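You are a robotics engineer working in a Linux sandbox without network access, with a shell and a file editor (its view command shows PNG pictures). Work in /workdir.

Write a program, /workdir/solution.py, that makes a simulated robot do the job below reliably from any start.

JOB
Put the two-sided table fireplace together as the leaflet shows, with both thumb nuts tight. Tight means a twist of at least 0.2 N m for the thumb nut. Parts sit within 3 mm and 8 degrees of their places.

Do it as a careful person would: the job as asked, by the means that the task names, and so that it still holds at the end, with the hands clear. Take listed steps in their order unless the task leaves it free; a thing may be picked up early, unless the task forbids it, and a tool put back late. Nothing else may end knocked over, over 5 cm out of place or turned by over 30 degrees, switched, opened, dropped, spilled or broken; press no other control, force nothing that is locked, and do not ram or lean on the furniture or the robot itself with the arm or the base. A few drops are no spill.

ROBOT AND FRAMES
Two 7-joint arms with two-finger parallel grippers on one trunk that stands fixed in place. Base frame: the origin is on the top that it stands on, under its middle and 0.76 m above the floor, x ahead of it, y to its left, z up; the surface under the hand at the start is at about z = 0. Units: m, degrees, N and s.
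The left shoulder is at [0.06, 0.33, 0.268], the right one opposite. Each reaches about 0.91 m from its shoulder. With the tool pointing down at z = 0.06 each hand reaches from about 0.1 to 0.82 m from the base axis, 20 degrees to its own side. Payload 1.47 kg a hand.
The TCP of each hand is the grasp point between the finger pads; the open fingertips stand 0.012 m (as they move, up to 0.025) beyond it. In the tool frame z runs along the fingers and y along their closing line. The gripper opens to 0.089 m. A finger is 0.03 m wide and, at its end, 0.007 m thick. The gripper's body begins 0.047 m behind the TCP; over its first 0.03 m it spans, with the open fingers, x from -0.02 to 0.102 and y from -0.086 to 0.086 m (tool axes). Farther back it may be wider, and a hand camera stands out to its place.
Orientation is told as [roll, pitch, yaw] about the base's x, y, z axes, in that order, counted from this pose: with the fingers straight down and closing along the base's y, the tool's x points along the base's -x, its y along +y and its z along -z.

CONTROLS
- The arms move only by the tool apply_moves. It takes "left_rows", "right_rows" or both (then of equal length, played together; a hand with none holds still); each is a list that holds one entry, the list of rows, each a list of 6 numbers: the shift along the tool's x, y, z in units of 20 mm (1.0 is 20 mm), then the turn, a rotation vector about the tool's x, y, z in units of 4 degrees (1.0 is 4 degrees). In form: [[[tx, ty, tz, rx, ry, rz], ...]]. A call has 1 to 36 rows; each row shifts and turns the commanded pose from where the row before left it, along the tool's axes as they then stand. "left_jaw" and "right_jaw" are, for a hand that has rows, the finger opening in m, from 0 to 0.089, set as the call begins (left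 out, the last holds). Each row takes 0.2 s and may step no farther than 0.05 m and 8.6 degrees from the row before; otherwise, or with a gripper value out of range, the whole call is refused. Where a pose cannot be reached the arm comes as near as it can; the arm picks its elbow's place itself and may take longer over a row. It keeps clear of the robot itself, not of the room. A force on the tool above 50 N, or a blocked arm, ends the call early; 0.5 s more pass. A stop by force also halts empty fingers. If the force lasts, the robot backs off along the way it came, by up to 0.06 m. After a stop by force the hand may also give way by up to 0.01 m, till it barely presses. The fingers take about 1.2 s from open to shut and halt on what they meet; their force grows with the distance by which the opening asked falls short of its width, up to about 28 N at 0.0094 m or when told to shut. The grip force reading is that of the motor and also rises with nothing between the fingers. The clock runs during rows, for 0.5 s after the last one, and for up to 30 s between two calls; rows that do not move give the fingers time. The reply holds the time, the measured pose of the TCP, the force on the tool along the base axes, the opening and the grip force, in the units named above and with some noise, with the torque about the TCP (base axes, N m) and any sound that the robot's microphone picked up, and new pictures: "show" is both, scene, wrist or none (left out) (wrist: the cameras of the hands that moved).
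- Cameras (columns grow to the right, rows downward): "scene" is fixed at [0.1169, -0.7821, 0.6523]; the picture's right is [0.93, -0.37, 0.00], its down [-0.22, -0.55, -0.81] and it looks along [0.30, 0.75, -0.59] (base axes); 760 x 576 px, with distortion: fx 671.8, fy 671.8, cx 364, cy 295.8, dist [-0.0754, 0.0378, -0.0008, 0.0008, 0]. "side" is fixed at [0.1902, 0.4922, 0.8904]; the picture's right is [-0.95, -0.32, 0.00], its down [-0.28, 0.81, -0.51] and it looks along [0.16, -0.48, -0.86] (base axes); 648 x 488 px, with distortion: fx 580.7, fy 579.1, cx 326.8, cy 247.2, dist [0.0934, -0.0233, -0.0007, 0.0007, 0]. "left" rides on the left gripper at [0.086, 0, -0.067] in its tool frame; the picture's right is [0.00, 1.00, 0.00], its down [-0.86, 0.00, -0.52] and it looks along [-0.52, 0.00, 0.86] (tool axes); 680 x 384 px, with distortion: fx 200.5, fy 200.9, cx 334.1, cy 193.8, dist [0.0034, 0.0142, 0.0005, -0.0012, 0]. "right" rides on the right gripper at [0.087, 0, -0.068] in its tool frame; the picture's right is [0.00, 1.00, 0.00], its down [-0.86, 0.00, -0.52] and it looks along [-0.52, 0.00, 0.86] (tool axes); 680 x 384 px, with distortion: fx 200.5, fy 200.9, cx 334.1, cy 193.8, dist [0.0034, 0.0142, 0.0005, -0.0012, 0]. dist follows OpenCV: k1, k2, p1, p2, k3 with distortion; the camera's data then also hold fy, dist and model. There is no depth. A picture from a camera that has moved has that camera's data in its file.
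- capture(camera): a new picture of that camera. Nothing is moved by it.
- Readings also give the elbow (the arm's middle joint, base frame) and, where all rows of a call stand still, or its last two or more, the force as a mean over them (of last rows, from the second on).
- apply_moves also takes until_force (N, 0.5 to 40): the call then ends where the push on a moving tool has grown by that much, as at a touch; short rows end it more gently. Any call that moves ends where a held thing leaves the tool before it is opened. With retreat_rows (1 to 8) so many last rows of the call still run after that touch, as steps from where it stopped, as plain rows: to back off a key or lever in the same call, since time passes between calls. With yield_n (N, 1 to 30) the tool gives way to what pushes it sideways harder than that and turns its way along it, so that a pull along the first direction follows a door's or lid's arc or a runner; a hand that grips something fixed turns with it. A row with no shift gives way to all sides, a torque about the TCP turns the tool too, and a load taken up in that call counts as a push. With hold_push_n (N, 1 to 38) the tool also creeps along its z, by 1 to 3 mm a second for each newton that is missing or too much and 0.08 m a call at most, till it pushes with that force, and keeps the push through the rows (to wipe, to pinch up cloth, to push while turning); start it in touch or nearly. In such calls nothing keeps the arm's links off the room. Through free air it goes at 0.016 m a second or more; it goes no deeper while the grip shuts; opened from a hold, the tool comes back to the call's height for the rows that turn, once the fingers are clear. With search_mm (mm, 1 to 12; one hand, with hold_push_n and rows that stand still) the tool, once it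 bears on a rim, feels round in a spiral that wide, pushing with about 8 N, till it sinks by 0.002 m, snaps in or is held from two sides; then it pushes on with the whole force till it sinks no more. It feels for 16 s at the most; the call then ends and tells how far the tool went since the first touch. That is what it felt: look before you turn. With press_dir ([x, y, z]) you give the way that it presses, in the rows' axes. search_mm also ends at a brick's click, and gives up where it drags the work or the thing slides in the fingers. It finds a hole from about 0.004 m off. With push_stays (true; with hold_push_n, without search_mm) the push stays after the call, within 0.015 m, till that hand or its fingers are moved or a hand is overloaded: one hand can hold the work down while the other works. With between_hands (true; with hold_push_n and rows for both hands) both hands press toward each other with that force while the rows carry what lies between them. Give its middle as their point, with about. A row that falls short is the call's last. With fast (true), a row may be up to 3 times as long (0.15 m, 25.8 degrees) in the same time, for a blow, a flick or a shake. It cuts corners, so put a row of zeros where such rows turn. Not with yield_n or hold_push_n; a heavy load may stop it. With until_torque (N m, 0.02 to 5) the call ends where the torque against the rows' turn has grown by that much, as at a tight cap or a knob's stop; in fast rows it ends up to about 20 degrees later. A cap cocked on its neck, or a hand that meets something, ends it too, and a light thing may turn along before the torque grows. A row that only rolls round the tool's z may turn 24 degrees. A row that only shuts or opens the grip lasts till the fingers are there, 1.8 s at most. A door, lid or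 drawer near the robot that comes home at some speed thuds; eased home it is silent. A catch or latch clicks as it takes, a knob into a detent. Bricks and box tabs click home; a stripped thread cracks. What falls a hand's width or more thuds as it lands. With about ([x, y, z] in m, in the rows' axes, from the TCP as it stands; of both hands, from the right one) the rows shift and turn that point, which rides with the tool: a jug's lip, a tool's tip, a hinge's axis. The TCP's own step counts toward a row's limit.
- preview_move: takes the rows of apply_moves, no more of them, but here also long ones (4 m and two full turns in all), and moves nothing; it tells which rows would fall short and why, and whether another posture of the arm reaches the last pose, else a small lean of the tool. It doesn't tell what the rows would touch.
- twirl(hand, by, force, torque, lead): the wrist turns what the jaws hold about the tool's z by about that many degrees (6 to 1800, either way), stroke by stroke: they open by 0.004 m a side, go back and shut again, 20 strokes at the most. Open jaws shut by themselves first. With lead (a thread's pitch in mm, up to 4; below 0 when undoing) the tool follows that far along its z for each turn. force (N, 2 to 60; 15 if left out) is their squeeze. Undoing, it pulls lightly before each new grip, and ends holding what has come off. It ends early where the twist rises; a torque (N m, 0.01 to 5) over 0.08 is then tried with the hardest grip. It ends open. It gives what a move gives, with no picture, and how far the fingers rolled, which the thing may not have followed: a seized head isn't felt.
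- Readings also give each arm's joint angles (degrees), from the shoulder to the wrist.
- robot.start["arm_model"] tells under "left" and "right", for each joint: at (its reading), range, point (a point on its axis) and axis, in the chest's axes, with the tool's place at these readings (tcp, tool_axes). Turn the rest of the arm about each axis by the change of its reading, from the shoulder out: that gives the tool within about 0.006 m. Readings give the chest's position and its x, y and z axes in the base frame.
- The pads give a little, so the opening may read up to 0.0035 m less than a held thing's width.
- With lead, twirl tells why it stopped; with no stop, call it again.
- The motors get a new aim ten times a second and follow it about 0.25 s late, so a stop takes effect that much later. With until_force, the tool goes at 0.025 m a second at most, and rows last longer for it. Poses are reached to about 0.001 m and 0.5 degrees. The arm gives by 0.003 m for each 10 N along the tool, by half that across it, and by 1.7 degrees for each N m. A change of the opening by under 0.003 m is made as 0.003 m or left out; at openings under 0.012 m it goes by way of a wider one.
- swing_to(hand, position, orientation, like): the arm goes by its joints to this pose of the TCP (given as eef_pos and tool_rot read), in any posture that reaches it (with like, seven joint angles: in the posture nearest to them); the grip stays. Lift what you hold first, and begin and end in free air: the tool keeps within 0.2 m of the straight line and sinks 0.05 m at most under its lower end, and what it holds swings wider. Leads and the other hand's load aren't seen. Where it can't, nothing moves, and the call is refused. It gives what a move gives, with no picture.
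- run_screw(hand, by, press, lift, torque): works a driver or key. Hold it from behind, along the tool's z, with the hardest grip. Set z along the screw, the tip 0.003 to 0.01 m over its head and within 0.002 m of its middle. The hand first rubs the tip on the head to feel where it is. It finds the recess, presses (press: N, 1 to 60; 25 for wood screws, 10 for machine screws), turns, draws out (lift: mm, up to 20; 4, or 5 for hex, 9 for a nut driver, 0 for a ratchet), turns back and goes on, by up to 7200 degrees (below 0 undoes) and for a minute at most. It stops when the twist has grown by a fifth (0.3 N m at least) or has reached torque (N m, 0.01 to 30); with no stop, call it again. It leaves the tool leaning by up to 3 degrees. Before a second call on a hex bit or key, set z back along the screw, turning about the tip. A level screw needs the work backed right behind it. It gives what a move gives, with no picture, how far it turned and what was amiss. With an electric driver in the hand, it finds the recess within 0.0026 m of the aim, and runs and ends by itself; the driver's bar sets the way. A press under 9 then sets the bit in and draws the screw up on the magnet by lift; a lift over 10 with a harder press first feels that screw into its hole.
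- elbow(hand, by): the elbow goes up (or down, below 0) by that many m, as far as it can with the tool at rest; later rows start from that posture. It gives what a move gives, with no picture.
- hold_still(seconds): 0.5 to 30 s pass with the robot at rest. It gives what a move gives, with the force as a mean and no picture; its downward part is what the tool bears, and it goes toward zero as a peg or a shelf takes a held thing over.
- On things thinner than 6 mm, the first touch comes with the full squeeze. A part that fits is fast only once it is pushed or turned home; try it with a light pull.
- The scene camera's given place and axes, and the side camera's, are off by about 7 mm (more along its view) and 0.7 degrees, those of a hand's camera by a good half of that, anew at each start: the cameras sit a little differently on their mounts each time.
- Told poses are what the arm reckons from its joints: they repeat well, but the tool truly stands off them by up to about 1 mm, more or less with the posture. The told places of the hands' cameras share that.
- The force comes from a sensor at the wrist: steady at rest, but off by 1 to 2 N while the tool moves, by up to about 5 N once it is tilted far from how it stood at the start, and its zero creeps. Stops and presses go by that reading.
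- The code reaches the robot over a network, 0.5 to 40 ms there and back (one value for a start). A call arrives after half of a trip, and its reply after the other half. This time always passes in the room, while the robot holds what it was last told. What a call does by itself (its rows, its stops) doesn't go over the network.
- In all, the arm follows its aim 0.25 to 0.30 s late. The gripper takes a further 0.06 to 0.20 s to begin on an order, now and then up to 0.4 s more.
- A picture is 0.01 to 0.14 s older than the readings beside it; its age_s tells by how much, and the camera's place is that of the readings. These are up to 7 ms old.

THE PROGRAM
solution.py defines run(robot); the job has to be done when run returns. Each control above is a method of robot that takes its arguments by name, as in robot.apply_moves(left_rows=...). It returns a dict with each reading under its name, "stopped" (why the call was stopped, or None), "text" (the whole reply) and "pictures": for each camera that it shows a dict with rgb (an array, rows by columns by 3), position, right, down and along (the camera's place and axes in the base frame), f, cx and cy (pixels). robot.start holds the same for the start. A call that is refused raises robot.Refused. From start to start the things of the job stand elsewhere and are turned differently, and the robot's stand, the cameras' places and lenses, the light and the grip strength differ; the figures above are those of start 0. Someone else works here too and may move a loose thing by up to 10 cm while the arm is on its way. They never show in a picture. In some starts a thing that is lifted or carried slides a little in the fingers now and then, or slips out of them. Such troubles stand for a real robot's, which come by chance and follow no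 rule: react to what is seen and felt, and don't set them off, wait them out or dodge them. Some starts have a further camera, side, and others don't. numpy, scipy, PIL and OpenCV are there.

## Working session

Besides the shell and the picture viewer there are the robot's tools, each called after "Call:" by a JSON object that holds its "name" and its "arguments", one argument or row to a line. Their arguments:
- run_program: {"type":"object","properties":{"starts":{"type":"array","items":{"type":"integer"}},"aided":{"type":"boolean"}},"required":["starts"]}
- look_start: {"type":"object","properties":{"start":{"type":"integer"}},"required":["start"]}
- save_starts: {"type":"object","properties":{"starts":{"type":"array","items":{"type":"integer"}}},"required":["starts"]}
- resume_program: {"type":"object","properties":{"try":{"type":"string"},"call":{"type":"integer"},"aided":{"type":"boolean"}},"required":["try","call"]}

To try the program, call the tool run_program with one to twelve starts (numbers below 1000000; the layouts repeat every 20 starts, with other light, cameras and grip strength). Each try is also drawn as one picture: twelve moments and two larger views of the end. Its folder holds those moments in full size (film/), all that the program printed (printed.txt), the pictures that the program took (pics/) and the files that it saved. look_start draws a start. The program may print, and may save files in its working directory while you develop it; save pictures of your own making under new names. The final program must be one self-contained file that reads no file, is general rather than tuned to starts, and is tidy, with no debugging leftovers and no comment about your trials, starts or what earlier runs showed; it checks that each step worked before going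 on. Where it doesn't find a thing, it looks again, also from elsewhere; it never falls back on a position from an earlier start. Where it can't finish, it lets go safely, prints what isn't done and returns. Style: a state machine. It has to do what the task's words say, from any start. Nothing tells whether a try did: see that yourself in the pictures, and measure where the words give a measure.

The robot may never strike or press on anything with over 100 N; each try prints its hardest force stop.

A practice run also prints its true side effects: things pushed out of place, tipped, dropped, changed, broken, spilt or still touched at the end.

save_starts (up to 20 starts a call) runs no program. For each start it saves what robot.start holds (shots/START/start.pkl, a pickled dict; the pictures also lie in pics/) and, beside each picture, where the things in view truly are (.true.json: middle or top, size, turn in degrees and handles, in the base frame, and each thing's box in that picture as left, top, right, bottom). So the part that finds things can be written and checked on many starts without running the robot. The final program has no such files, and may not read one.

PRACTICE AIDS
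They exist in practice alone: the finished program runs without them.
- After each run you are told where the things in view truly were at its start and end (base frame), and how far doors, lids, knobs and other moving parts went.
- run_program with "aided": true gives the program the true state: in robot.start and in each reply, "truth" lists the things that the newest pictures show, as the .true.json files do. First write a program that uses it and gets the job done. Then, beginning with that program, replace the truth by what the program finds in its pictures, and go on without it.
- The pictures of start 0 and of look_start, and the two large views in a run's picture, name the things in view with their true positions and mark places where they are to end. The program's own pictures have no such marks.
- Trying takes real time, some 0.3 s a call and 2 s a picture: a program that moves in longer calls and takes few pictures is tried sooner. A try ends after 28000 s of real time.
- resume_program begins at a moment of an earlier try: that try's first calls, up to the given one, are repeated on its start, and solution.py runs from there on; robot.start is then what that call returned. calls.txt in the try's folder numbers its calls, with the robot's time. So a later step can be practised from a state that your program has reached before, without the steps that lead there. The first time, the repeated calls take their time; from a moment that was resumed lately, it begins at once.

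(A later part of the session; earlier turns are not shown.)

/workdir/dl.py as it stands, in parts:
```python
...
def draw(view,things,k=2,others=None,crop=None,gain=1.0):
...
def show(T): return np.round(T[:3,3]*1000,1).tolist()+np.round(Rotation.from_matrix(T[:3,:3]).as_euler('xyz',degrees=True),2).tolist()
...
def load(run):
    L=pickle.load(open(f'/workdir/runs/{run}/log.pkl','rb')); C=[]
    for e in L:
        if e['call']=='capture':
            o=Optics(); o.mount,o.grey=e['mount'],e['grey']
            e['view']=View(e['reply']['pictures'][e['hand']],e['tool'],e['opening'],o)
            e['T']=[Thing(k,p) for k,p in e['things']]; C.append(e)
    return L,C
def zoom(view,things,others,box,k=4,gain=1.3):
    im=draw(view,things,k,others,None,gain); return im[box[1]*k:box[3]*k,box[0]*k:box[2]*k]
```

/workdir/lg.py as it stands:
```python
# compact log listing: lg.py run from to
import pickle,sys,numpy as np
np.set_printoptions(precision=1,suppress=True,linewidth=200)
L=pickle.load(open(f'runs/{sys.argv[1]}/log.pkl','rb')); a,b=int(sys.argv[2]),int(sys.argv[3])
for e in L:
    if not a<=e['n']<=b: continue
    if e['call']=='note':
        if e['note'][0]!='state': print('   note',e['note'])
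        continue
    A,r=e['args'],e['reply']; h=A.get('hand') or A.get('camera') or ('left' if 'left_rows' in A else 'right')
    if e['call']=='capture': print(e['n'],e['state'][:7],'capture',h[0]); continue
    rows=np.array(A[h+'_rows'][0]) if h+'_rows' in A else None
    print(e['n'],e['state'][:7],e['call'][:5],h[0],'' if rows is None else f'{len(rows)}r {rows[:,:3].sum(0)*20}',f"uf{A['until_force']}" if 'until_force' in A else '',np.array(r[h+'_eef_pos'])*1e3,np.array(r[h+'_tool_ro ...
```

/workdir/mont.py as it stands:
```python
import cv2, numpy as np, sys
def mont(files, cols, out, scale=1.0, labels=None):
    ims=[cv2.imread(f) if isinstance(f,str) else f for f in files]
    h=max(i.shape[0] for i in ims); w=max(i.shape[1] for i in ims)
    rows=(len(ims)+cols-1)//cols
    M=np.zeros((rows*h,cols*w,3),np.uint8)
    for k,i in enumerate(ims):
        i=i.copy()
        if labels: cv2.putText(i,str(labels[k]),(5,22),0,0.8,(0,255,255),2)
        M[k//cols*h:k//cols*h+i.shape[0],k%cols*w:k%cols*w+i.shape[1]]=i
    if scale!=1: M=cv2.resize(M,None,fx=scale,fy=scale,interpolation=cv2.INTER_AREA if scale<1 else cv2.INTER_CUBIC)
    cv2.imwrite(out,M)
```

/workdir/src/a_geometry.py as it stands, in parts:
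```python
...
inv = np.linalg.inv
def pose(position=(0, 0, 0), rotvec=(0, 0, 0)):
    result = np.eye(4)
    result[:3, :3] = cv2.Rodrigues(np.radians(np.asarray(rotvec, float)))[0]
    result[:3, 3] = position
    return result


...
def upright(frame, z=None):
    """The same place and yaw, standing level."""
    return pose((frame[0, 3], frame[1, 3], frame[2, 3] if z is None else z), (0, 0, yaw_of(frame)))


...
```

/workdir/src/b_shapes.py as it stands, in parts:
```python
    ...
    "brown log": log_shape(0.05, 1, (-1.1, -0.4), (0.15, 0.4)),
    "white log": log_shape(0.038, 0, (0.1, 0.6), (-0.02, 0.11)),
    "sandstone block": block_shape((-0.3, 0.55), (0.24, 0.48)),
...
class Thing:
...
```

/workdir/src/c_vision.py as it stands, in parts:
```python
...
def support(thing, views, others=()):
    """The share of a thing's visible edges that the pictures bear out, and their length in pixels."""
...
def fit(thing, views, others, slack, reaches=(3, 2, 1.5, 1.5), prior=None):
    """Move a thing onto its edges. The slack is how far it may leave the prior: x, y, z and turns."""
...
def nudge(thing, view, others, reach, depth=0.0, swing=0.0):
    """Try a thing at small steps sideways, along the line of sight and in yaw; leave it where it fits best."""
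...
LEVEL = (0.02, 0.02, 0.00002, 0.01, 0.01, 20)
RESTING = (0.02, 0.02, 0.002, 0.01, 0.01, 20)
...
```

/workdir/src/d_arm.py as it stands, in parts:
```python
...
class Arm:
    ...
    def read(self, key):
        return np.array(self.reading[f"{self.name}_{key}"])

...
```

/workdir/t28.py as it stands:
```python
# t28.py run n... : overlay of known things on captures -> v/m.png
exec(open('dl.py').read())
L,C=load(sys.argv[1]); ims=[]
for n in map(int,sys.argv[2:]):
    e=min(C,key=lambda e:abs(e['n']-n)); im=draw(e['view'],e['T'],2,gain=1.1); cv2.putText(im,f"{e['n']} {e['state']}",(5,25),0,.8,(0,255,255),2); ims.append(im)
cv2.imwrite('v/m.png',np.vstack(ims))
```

View /workdir/v/m.png

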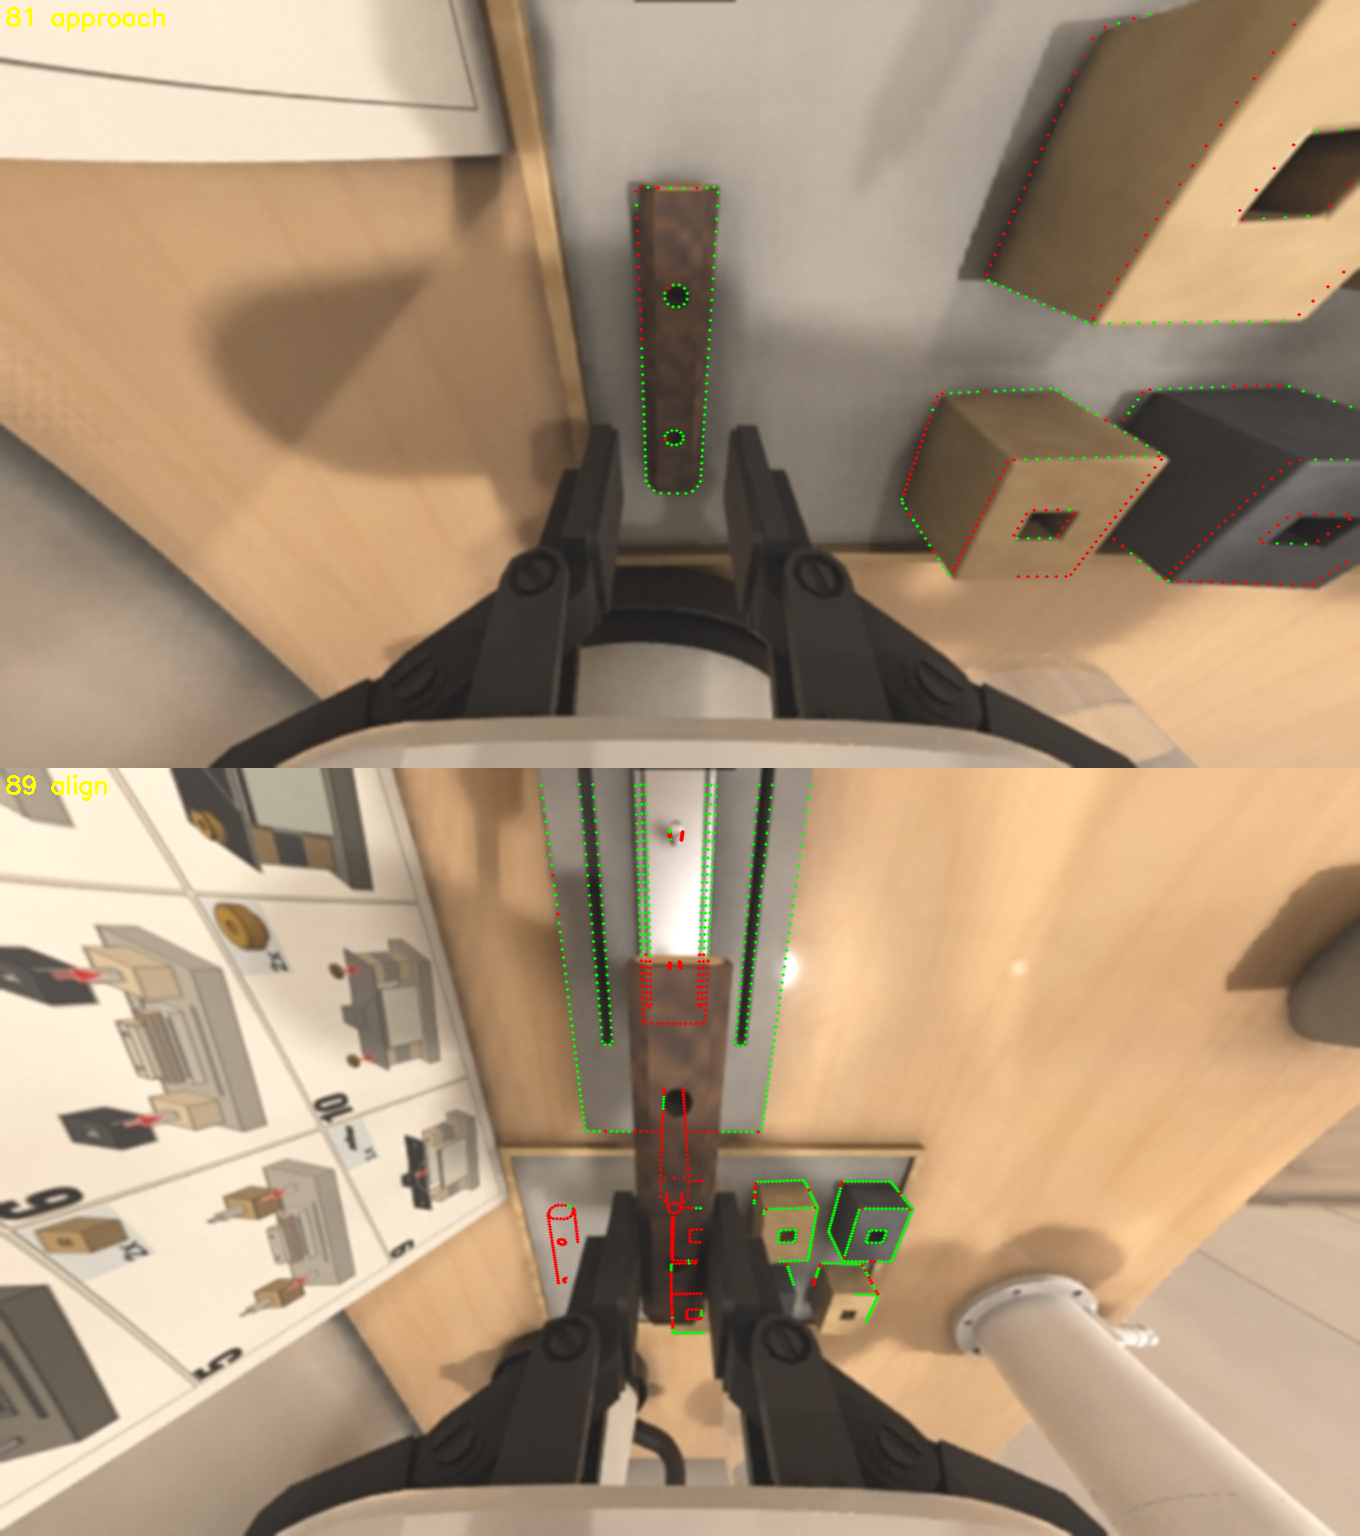

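```bash
cd /workdir && cat > t30.py <<'EOF'
# t30.py run a b kind: estimates of plinth / kind / hold at each state change
exec(open('dl.py').read())
L,C=load(sys.argv[1]); a,b=int(sys.argv[2]),int(sys.argv[3])
for e in C:
    if a<=e['n']<=b and e['state'] in('align','verify'):
        print(e['n'],e['state'],[(t.kind[:6],*np.array(show(t.pose))[[0,1,2,5]].tolist()) for t in e['T'] if t.kind in sys.argv[4:] and t.pose[2,3]<.06][:3])
for e in L:
    if a<=e['n']<=b and e['call']=='note' and e['note'][1] in('enter','lower','start_thread','release'):
        H,G=e['note'][3],e['note'][2][2]; print(e['n'],e['note'][1],'part vs nominal',show(inv(inv(G))@inv(H)))
EOF
python3 t30.py 016_start20 60 440 plinth burner; grep -n "" /dev/null; python3 lg.py 016_start20 395 440 | grep -E "enter|lower" | cut -c1-150 | tail -12
```

```text
74 verify [('plinth', 420.8, -35.4, 0.0, -90.04), ('burner', 420.8, -35.4, 21.0, 89.96)]
89 align [('plinth', 420.8, -35.4, 0.0, -90.04), ('burner', 420.8, -35.4, 21.0, 89.96)]
93 align [('plinth', 420.6, -35.5, 0.0, -90.09), ('burner', 421.0, -39.3, 21.0, 90.28)]
134 align [('plinth', 420.6, -35.5, 0.0, -90.09), ('burner', 421.1, -38.1, 21.0, 90.09)]
138 align [('plinth', 420.3, -35.4, 0.0, -90.12), ('burner', 420.6, -41.4, 21.0, 89.99)]
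179 align [('plinth', 420.3, -35.4, 0.0, -90.12), ('burner', 420.7, -41.5, 21.0, 89.9)]
183 align [('plinth', 420.5, -35.2, 0.0, -90.07), ('burner', 420.9, -43.1, 21.0, 90.19)]
224 align [('plinth', 420.5, -35.2, 0.0, -90.07), ('burner', 420.8, -42.5, 21.0, 90.21)]
228 align [('plinth', 420.5, -35.2, 0.0, -90.07), ('burner', 420.8, -42.5, 21.0, 90.21)]
252 align [('plinth', 420.5, -35.2, 0.0, -90.07), ('burner', 420.8, -42.5, 21.0, 90.21)]
256 align [('plinth', 420.8, -35.0, 0.0, -90.1), ('burner', 421.1, -42.7, 21.0, 90.0)]
297 align [('plinth', 420.8, -35.0, 0.0, -90.1), ('burner', 421.4, -42.7, 21.0, 90.08)]
301 align [('plinth', 420.7, -35.2, 0.0, -90.07), ('burner', 421.0, -40.4, 21.0, 90.03)]
343 align [('plinth', 420.7, -35.2, 0.0, -90.07), ('burner', 421.3, -39.5, 21.0, 89.73)]
347 align [('plinth', 420.6, -35.3, 0.0, -90.09), ('burner', 420.9, -39.1, 21.0, 89.97)]
388 align [('plinth', 420.6, -35.3, 0.0, -90.09), ('burner', 421.1, -38.1, 21.0, 90.02)]
392 align [('plinth', 420.6, -35.3, 0.0, -90.09), ('burner', 421.1, -38.1, 21.0, 90.02)]
418 align [('plinth', 420.6, -35.3, 0.0, -90.09), ('burner', 421.1, -38.1, 21.0, 90.02)]
422 align [('plinth', 420.6, -35.3, 0.0, -90.09), ('burner', 421.1, -38.1, 21.0, 90.02)]
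67 lower part vs nominal [-0.4, 0.1, -0.1, -0.06, 0.34, -0.13]
69 release part vs nominal [-0.4, 0.1, -0.1, -0.06, 0.34, -0.13]
93 enter part vs nominal [-0.3, 0.1, 2.1, -0.0, -0.31, -0.32]
138 enter part vs nominal [-0.4, 0.1, 2.2, -0.01, -0.25, -0.1]
183 enter part vs nominal [0.1, 0.1, 1.7, -0.01, -0.75, -0.16]
228 lower part vs nominal [-0.8, -0.0, 2.8, -0.02, -0.02, -0.1]
234 release part vs nominal [-0.8, -0.0, 2.8, -0.02, -0.02, -0.1]
256 enter part vs nominal [-0.8, 0.1, 1.2, -0.06, -0.95, -0.02]
301 enter part vs nominal [-1.9, -0.0, 2.6, -0.12, 0.14, -0.16]
347 enter part vs nominal [-2.2, -0.1, 3.1, -0.18, 0.78, -0.02]
392 lower part vs nominal [-1.3, 0.0, 2.2, -0.22, 0.04, -0.05]
398 release part vs nominal [-1.3, 0.0, 2.2, -0.22, 0.04, -0.05]
422 lower part vs nominal [0.4, -0.2, 0.1, -0.02, 0.29, -0.19]
424 release part vs nominal [0.4, -0.2, 0.1, -0.02, 0.29, -0.19]
395 lower apply l 1r [ 0.1 -0.1  0. ]  [517.1 248.9  35.2] [ 0.1  7.7 88. ] F [-0.2  0.  -0.3] w 20.1 [-1.1  0.5  1.7] 
396 lower apply l 11r [-1.4 -0.  10.7] uf4.5 [517.2 248.9  35.2] [ 0.1  7.7 88.1] F [-0.3  0.  -0.1] w 20.1 [-1.1  0.4  1.7] the force on the tool cha
397 lower apply l 1r [ 0.1 -0.   0. ]  [517.2 248.9  35.2] [ 0.1  7.7 88.1] F [-0.3  0.1 -0.2] w 20.1 [-1.1  0.4  1.7] 
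398 lower apply l 11r [-1.4 -0.1 10.7] uf6.0 [517.1 248.5  35.2] [ 0.1  7.7 88.1] F [-0.7  0.5  0.2] w 20.1 [-1.5  0.5  1.7] the force on the tool cha
423 lower apply r 3r [ 1.6 -0.   6.1] uf3.0 [280.8  -1.9  35.2] [  0. -15. -90.] F [ 0.2  0.7 -0.7] w 20.1 [-1.6  0.   3.9] 
424 lower apply r 13r [ 3.4 -0.  12.6] uf3.0 [280.6  -1.5  32.1] [  0. -15. -90.] F [0.5 0.1 0.1] w 20.1 [-2.  -0.2  0.8] the force on the tool change
```

```bash
cd /workdir && python3 t30.py 016_start2 410 660 plinth; python3 lg.py 016_start2 461 490 | cut -c1-160; python3 t28.py 016_start2 446 470
```

```text
416 align [('plinth', 368.6, -34.5, -0.0, -90.0)]
420 align [('plinth', 369.3, -35.5, -0.0, -89.97)]
439 verify [('plinth', 369.2, -35.5, -0.0, -89.93)]
477 align [('plinth', 369.2, -35.5, -0.0, -89.93)]
481 align [('plinth', 369.6, -33.7, -0.0, -89.82)]
522 align [('plinth', 369.5, -34.2, -0.0, -90.05)]
528 align [('plinth', 368.9, -34.2, -0.0, -89.68)]
532 align [('plinth', 369.0, -33.2, -0.0, -89.85)]
573 align [('plinth', 369.4, -34.3, -0.0, -90.0)]
577 align [('plinth', 369.4, -34.3, -0.0, -90.0)]
618 align [('plinth', 369.4, -34.3, -0.0, -90.0)]
622 align [('plinth', 369.4, -34.3, -0.0, -90.0)]
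651 align [('plinth', 369.4, -34.3, -0.0, -90.0)]
657 align [('plinth', 369.4, -34.3, -0.0, -90.0)]
660 align [('plinth', 369.4, -34.3, -0.0, -90.0)]
420 enter part vs nominal [0.0, 0.2, 1.2, -0.0, 0.01, 0.26]
432 lower part vs nominal [0.0, 0.2, 1.2, -0.0, 0.01, 0.26]
434 release part vs nominal [0.0, 0.2, 1.2, -0.0, 0.01, 0.26]
481 enter part vs nominal [16.4, 0.5, 3.5, -0.01, 0.27, -0.73]
532 enter part vs nominal [35.4, 0.1, -4.3, 0.04, -2.99, -0.8]
577 enter part vs nominal [54.6, 4.2, 7.6, 0.35, -13.88, -1.49]
622 enter part vs nominal [55.0, 4.1, 8.3, 0.3, -14.11, -1.25]
461 survey capture l
462 approac swing l   [346.  494.5 419.7] [ 0.2  0.1 90. ] F [0.1 0.1 0. ] w 48.4  
463 approac swing r   [ 429.3 -212.5  204.8] [   0.2   -0.1 -179.9] F [ 0.1  0.1 -0.3] w 14.0  
464 approac hold_ r   [ 429.5 -212.7  205.1] [   0.1   -0.1 -179.8] F [ 0.   0.1 -0.5] w 14.0  
465 approac capture r
466 approac apply r 1r [0.1 0.1 0. ]  [ 429.5 -212.7  205. ] [   0.2   -0.1 -179.8] F [ 0.   0.1 -0.4] w 18.0  
467 approac apply r 11r [-0.  -0.  40.8] uf4 [ 429.6 -213.4  164.3] [   0.2   -0.1 -179.8] F [ 0.   0.4 -0.5] w 18.0  
468 approac hold_ r   [ 429.8 -213.3  164.7] [   0.2   -0.1 -179.8] F [ 0.   0.4 -0.4] w 18.0  
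469 approac capture r
470 grasp apply r 1r [-0.1  0.1  0. ]  [ 429.8 -213.3  164.7] [   0.2   -0.1 -179.8] F [ 0.1  0.3 -0.5] w 18.0  
471 grasp apply r 10r [ 0.   0.  27.7] uf3 [ 429.8 -213.   136.5] [   0.2   -0.1 -179.8] F [ 0.   0.3 -0.5] w 18.0  
472 grasp apply r 1r [0. 0. 0.]  [ 429.7 -213.2  136.3] [   0.4   -0.1 -179.9] F [-0.1 -0.7 -0.4] w 6.5  
473 carry apply r 4r [  0.   0. -20.]  [ 429.4 -213.1  156.5] [   0.1    0.  -179.8] F [-0.1  0.  -2.5] w 6.5 [-108.   -30.     4.2] 
474 carry apply r 4r [   0.    -0.  -154.8]  [ 428.9 -213.3  310.4] [   0.2   -0.2 -179.9] F [ 0.1  0.1 -2.7] w 6.5 [-108.4  -29.   158.4] 
475 carry swing r   [329.1 -95.5 311. ] [  0.    0.1 -90. ] F [ 0.   0.1 -2.5] w 6.5 [-59.7   0.2 158.6] 
476 align hold_ r   [329.5 -95.6 311. ] [  0.    0.1 -90.1] F [ 0.   0.2 -2.4] w 6.5 [-59.8  -0.  158.6] 
477 align capture r
478 align apply r 3r [50.3  1.2  0. ]  [329.9 -45.1 311.1] [ -0.1   0.1 -89.1] F [-0.1  0.1 -2.7] w 6.5 [  0.2   0.4 161.8] 
479 align apply r 35r [ -0.2   0.  137. ] uf4 [330.  -44.9 174.2] [ -0.1   0.1 -89.2] F [-0.2  0.1 -2.6] w 6.5 [ 0.4  0.4 24.9] 
480 align hold_ r   [330.2 -44.8 174.7] [  0.    0.1 -89.2] F [-0.1  0.2 -2.5] w 6.5 [ 0.5 -0.  25.4] 
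481 align capture r
482 enter apply r 1r [-13.2  -0.1  -3.7]  [330.2 -58.4 178.2] [  0.    5.1 -89.3] F [-0.1  0.1 -2.6] w 6.5 [ 3.7  0.2 25.3] 
483 enter apply r 2r [-0.5  0.1  4.1]  [330.3 -58.7 174.1] [  0.1   5.  -89.2] F [ 0.   0.  -2.2] w 6.5 [ 3.2 -0.2 21.3] 
484 enter apply r 19r [-1. -0. 11.] uf1.5 [330.3 -58.7 174.1] [  0.    5.  -89.3] F [-0.1  0.2 -2.7] w 6.5 [ 3.2  0.1 21.3] the force on the tool changed 
485 enter apply r 3r [-0.1 -0.   1. ]  [330.4 -58.5 174. ] [  0.1   5.  -89.2] F [ 0.2  0.5 -1.2] w 6.5 [ 3.4 -0.3 21.2] 
486 enter apply r 2r [ 0.2  0.5 -2.3]  [330.2 -58.5 175.4] [  0.1   5.  -89.3] F [ 0.1  0.2 -2.8] w 6.5 [ 3.4 -0.  22.6] 
487 enter apply r 12r [-0.6 -0.   7. ] uf1.5 [330.6 -58.4 174.4] [  0.    5.  -89.3] F [ 0.   0.1 -2.8] w 6.5 [ 3.5 -0.2 21.6] the force on the tool changed 
488 enter apply r 3r [-0.1 -0.   1. ]  [330.8 -58.2 174.1] [  0.1   4.9 -89.3] F [-0.1  0.5 -0.9] w 6.5 [ 3.5 -0.6 21.3] 
489 enter apply r 2r [-0.1 -1.3 -2.5]  [329.4 -58.7 175.7] [  0.    5.1 -89.3] F [-0.1  0.4 -2.5] w 6.5 [ 3.4  1.  22.8] 
490 enter apply r 12r [-0.6 -0.   7. ] uf1.5 [330.1 -59.2 174.1] [  0.    5.  -89.3] F [-0.2  0.2 -2.6] w 6.5 [ 2.7  0.3 21.3] the force on the tool changed 
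```

View /workdir/v/m.png

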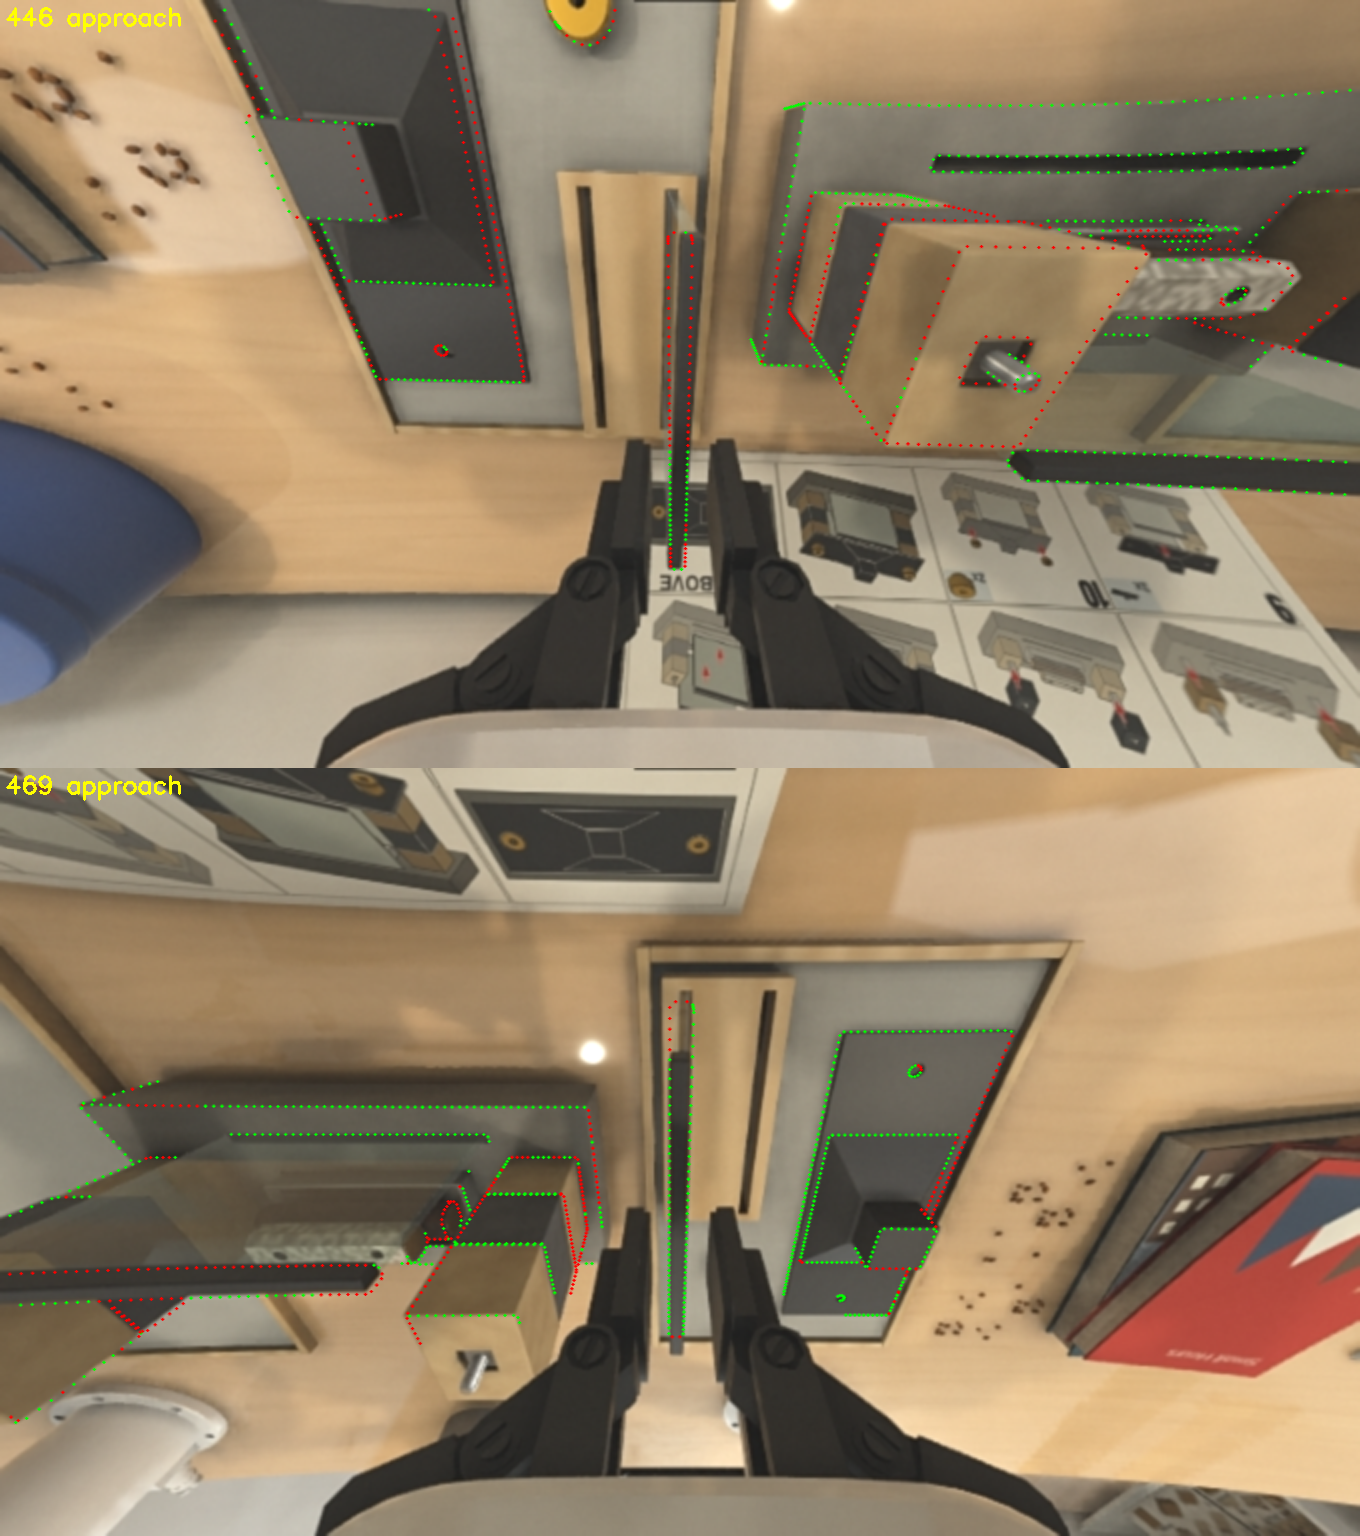

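```bash
cd /workdir && cat > t31.py <<'EOF'
exec(open('dl.py').read())
L,C=load('016_start2'); V=[e for e in C if 439<e['n']<=446]
e=V[-1]; views=[v['view'] for v in V]
for v in V:
    T=v['T']; part=[t for t in T if t.kind=='glass pane' and t.pose[2,3]<.015][0]; print(v['n'],show(part.pose),[round(support(part,[w],T)[0],2) for w in views])
fit(part,views,T,RESTING); print(show(part.pose),[round(support(part,[w],T)[0],2) for w in views])
fit(part,views,T,LEVEL,prior=upright(part.pose,.005)); print(show(part.pose),[round(support(part,[w],T)[0],2) for w in views])
ims=[zoom(w,[part],T,(300,90,380,300),5) for w in views]
p=Thing('glass pane',pose((.4157,-.213,.005),(0,0,180)))
nudge(p,views[1],T,.004,swing=2); fit(p,views,T,RESTING); print(show(p.pose),[round(support(p,[w],T)[0],2) for w in views])
ims+=[zoom(w,[p],T,(300,90,380,300),5) for w in views]
cv2.imwrite('v/m.png',np.hstack(ims))
EOF
python3 t31.py
```

```text
442 [415.0, -212.9, 5.4, -0.0, -0.0, 0.08] [np.float64(0.49), np.float64(0.81)]
446 [414.9, -214.2, 5.6, -0.0, -0.0, 2.01] [np.float64(0.45), np.float64(0.26)]
[414.8, -214.1, 5.6, -0.0, -0.0, 2.02] [np.float64(0.45), np.float64(0.27)]
[415.0, -214.1, 5.0, 0.0, -0.0, 2.02] [np.float64(0.44), np.float64(0.27)]
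[416.3, -213.2, 4.6, -0.0, -0.0, 179.98] [np.float64(0.48), np.float64(0.89)]
```

View /workdir/v/m.png

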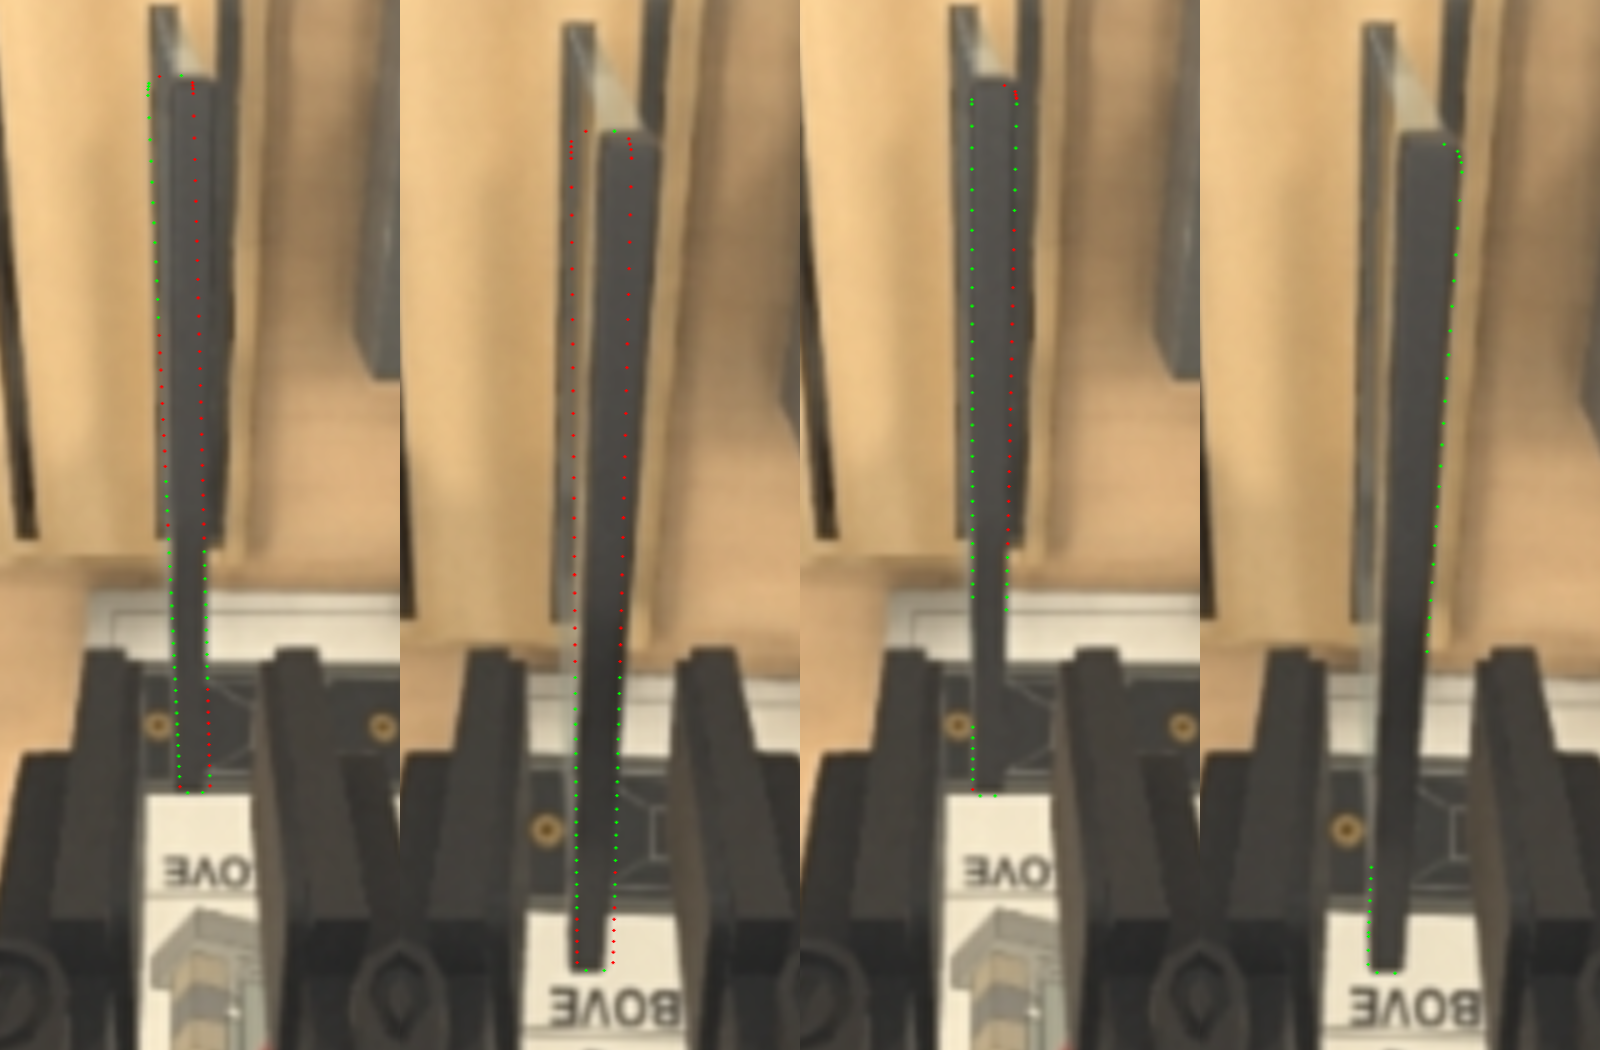

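```bash
cd /workdir && cat > t32.py <<'EOF'
# t32.py run n... : in-hand fit result (next recorded hold) drawn on captures
exec(open('dl.py').read())
L,C=load(sys.argv[1]); ims=[]
for n in map(int,sys.argv[2:]):
    e=min(C,key=lambda e:abs(e['n']-n)); nxt=[x for x in L if x['n']>=e['n'] and x is not e and (x['call']=='note' and x['note'][0]=='state' or x['call']=='capture' and x['n']>e['n'])][0]
    H=nxt['note'][3] if nxt['call']=='note' else nxt['hold']; H=e['hold'] if H is None else H
    t=Thing(e['part'],e['tool']@inv(H)); im=zoom(e['view'],[t],[],(260,0,420,384),3); cv2.putText(im,f"{e['n']} s{support(t,[e['view']])[0]:.2f}",(5,25),0,.8,(0,255,255),2); ims.append(im); print(e['n'],show(e['grasp']@inv(H)))
cv2.imwrite('v/m.png',np.hstack(ims))
EOF
python3 t32.py 016_start2 420 477 481 532
```

```text
420 [0.0, 0.2, 1.2, -0.0, 0.01, 0.26]
477 [11.3, 0.5, 3.1, -0.0, 0.1, -0.62]
481 [16.4, 0.5, 3.5, -0.01, 0.27, -0.73]
532 [35.4, 0.1, -4.3, 0.04, -2.99, -0.8]
```

View /workdir/v/m.png

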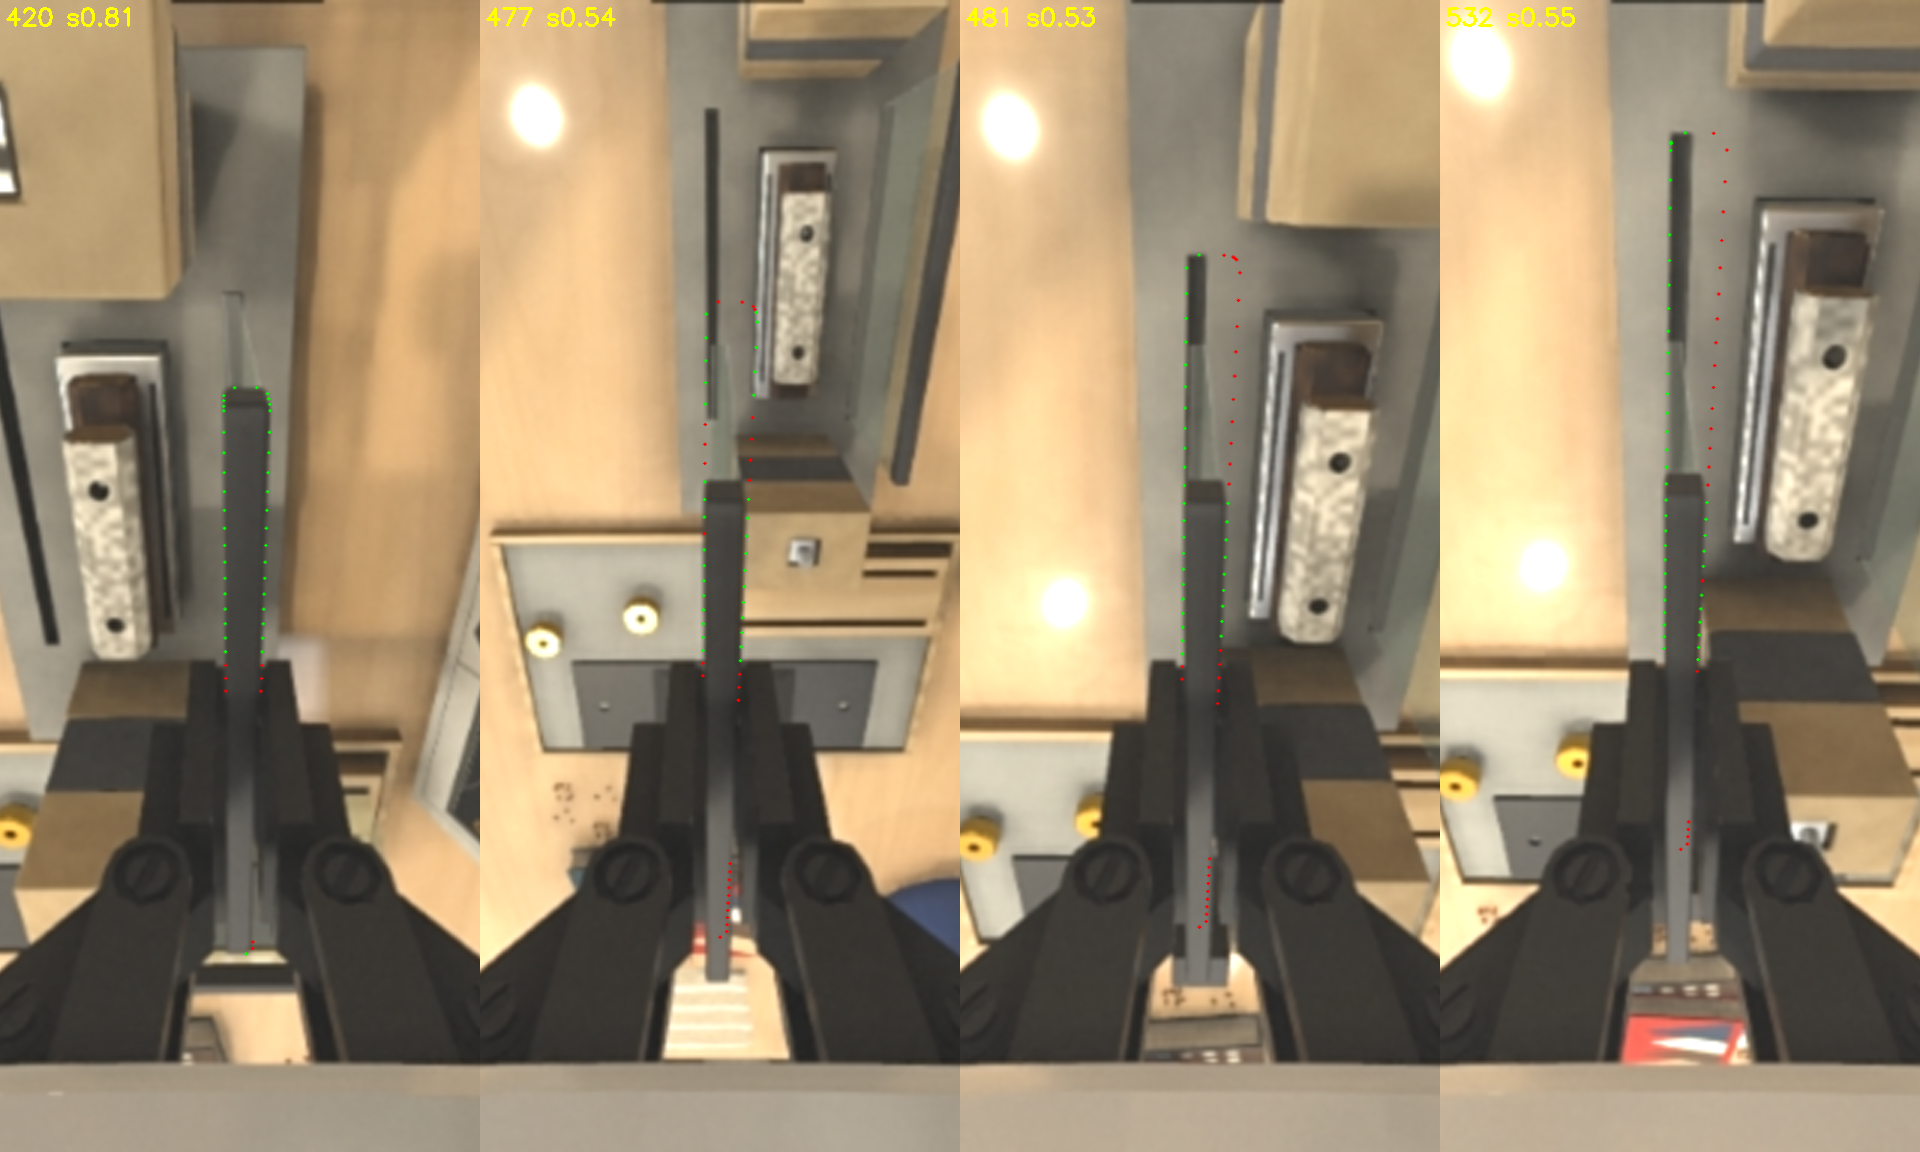

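```bash
cd /workdir && python3 lg.py 016_start1 108 122 | cut -c1-175; python3 - <<'EOF'
exec(open('/workdir/dl.py').read())
L,C=load('016_start1'); ims=[]
for n in (112,116,173):
    e=min(C,key=lambda e:abs(e['n']-n)); im=draw(e['view'],[t for t in e['T'] if t.kind=='white log'],2,others=e['T'],gain=1.0)[100:700,250:1110]; cv2.putText(im,f"{e['n']} {e['state']}",(5,25),0,.8,(0,0,255),2); ims.append(im)
    print(e['n'],[show(t.pose) for t in e['T'] if t.kind=='white log'])
e=[e for e in C if 120<e['n']<140 and e['hand']=='right'][0]; ims.append(cv2.resize(e['view'].rgb[:,:,::-1].astype('u1'),(860,600)))
cv2.imwrite('/workdir/v/m.png',np.vstack([np.hstack(ims[:2]),np.hstack(ims[2:])]))
EOF
```

```text
108 approac swing l   [370.3 443.6 420. ] [ 0.  -0.1 89.8] F [ 0.2  0.5 -0.3] w 28.6  
109 approac swing r   [ 189.6 -215.6  204.9] [  -0.1  -15.  -141.5] F [-0.1  0.3 -0.8] w 88.7  
110 approac hold_ r   [ 189.7 -215.7  204.8] [  -0.1  -15.  -141.5] F [-0.1  0.1 -1. ] w 88.7  
111 approac capture r
112 approac apply r 1r [ 1.2 -0.5 -0.3]  [ 190.4 -214.8  204.7] [  -0.2  -15.  -140.9] F [-0.2  0.4 -0.9] w 32.0  
113 approac apply r 35r [ 38.6   0.  144.2] uf4 [ 190.3 -215.2   56.1] [  -0.1  -15.1 -140.9] F [-0.4  0.4 -1.1] w 32.0  
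114 approac hold_ r   [ 190.4 -215.1   56.3] [  -0.1  -15.  -140.9] F [-0.3  0.5 -0.9] w 32.0  
115 approac capture r
116 grasp apply r 1r [-1.5  0.3  0.4]  [ 189.8 -215.8   56.2] [  -0.1  -15.  -140.9] F [-0.3  0.3 -0.8] w 32.0  
117 grasp apply r 9r [ 6.3  0.  23.5] uf3 [ 189.2 -216.4   32.4] [  -0.1  -15.  -140.9] F [ 0.   0.3 -0.9] w 32.0  
118 grasp apply r 1r [0. 0. 0.]  [ 189.2 -216.5   32.3] [  -0.1  -15.  -141.4] F [-0.2  0.2 -0.6] w 20.1  
119 carry apply r 5r [ -5.2   0.  -19.3]  [ 189.5 -216.3   52.2] [  -0.1  -15.  -141.4] F [-0.1  0.4 -1.1] w 20.1 [-147.6   60.5   19.9] 
120 carry apply r 5r [ -41.6    0.  -155.4]  [ 189.2 -215.5  211.4] [  -0.2  -14.9 -141.4] F [-0.3  0.2 -0.9] w 0.0 [-146.7   60.8  179.1] the held thing left the tool; 
121 recover apply r 1r [0. 0. 0.]  [ 189.2 -215.6  211.2] [  -0.2  -15.  -141.4] F [-0.3  0.3 -1. ] w 8.2  
122 survey swing r   [ 329.3 -321.6  260.3] [  0.1   0.  -90.2] F [ 0.4  0.1 -0.1] w 8.2  
111 [[169.1, -232.2, 1.3, -0.0, 0.0, 38.4]]
115 [[169.9, -231.3, 1.4, -0.0, 0.0, 39.03]]
173 [[530.0, -234.9, 2.2, 0.0, -0.0, 91.58]]
```

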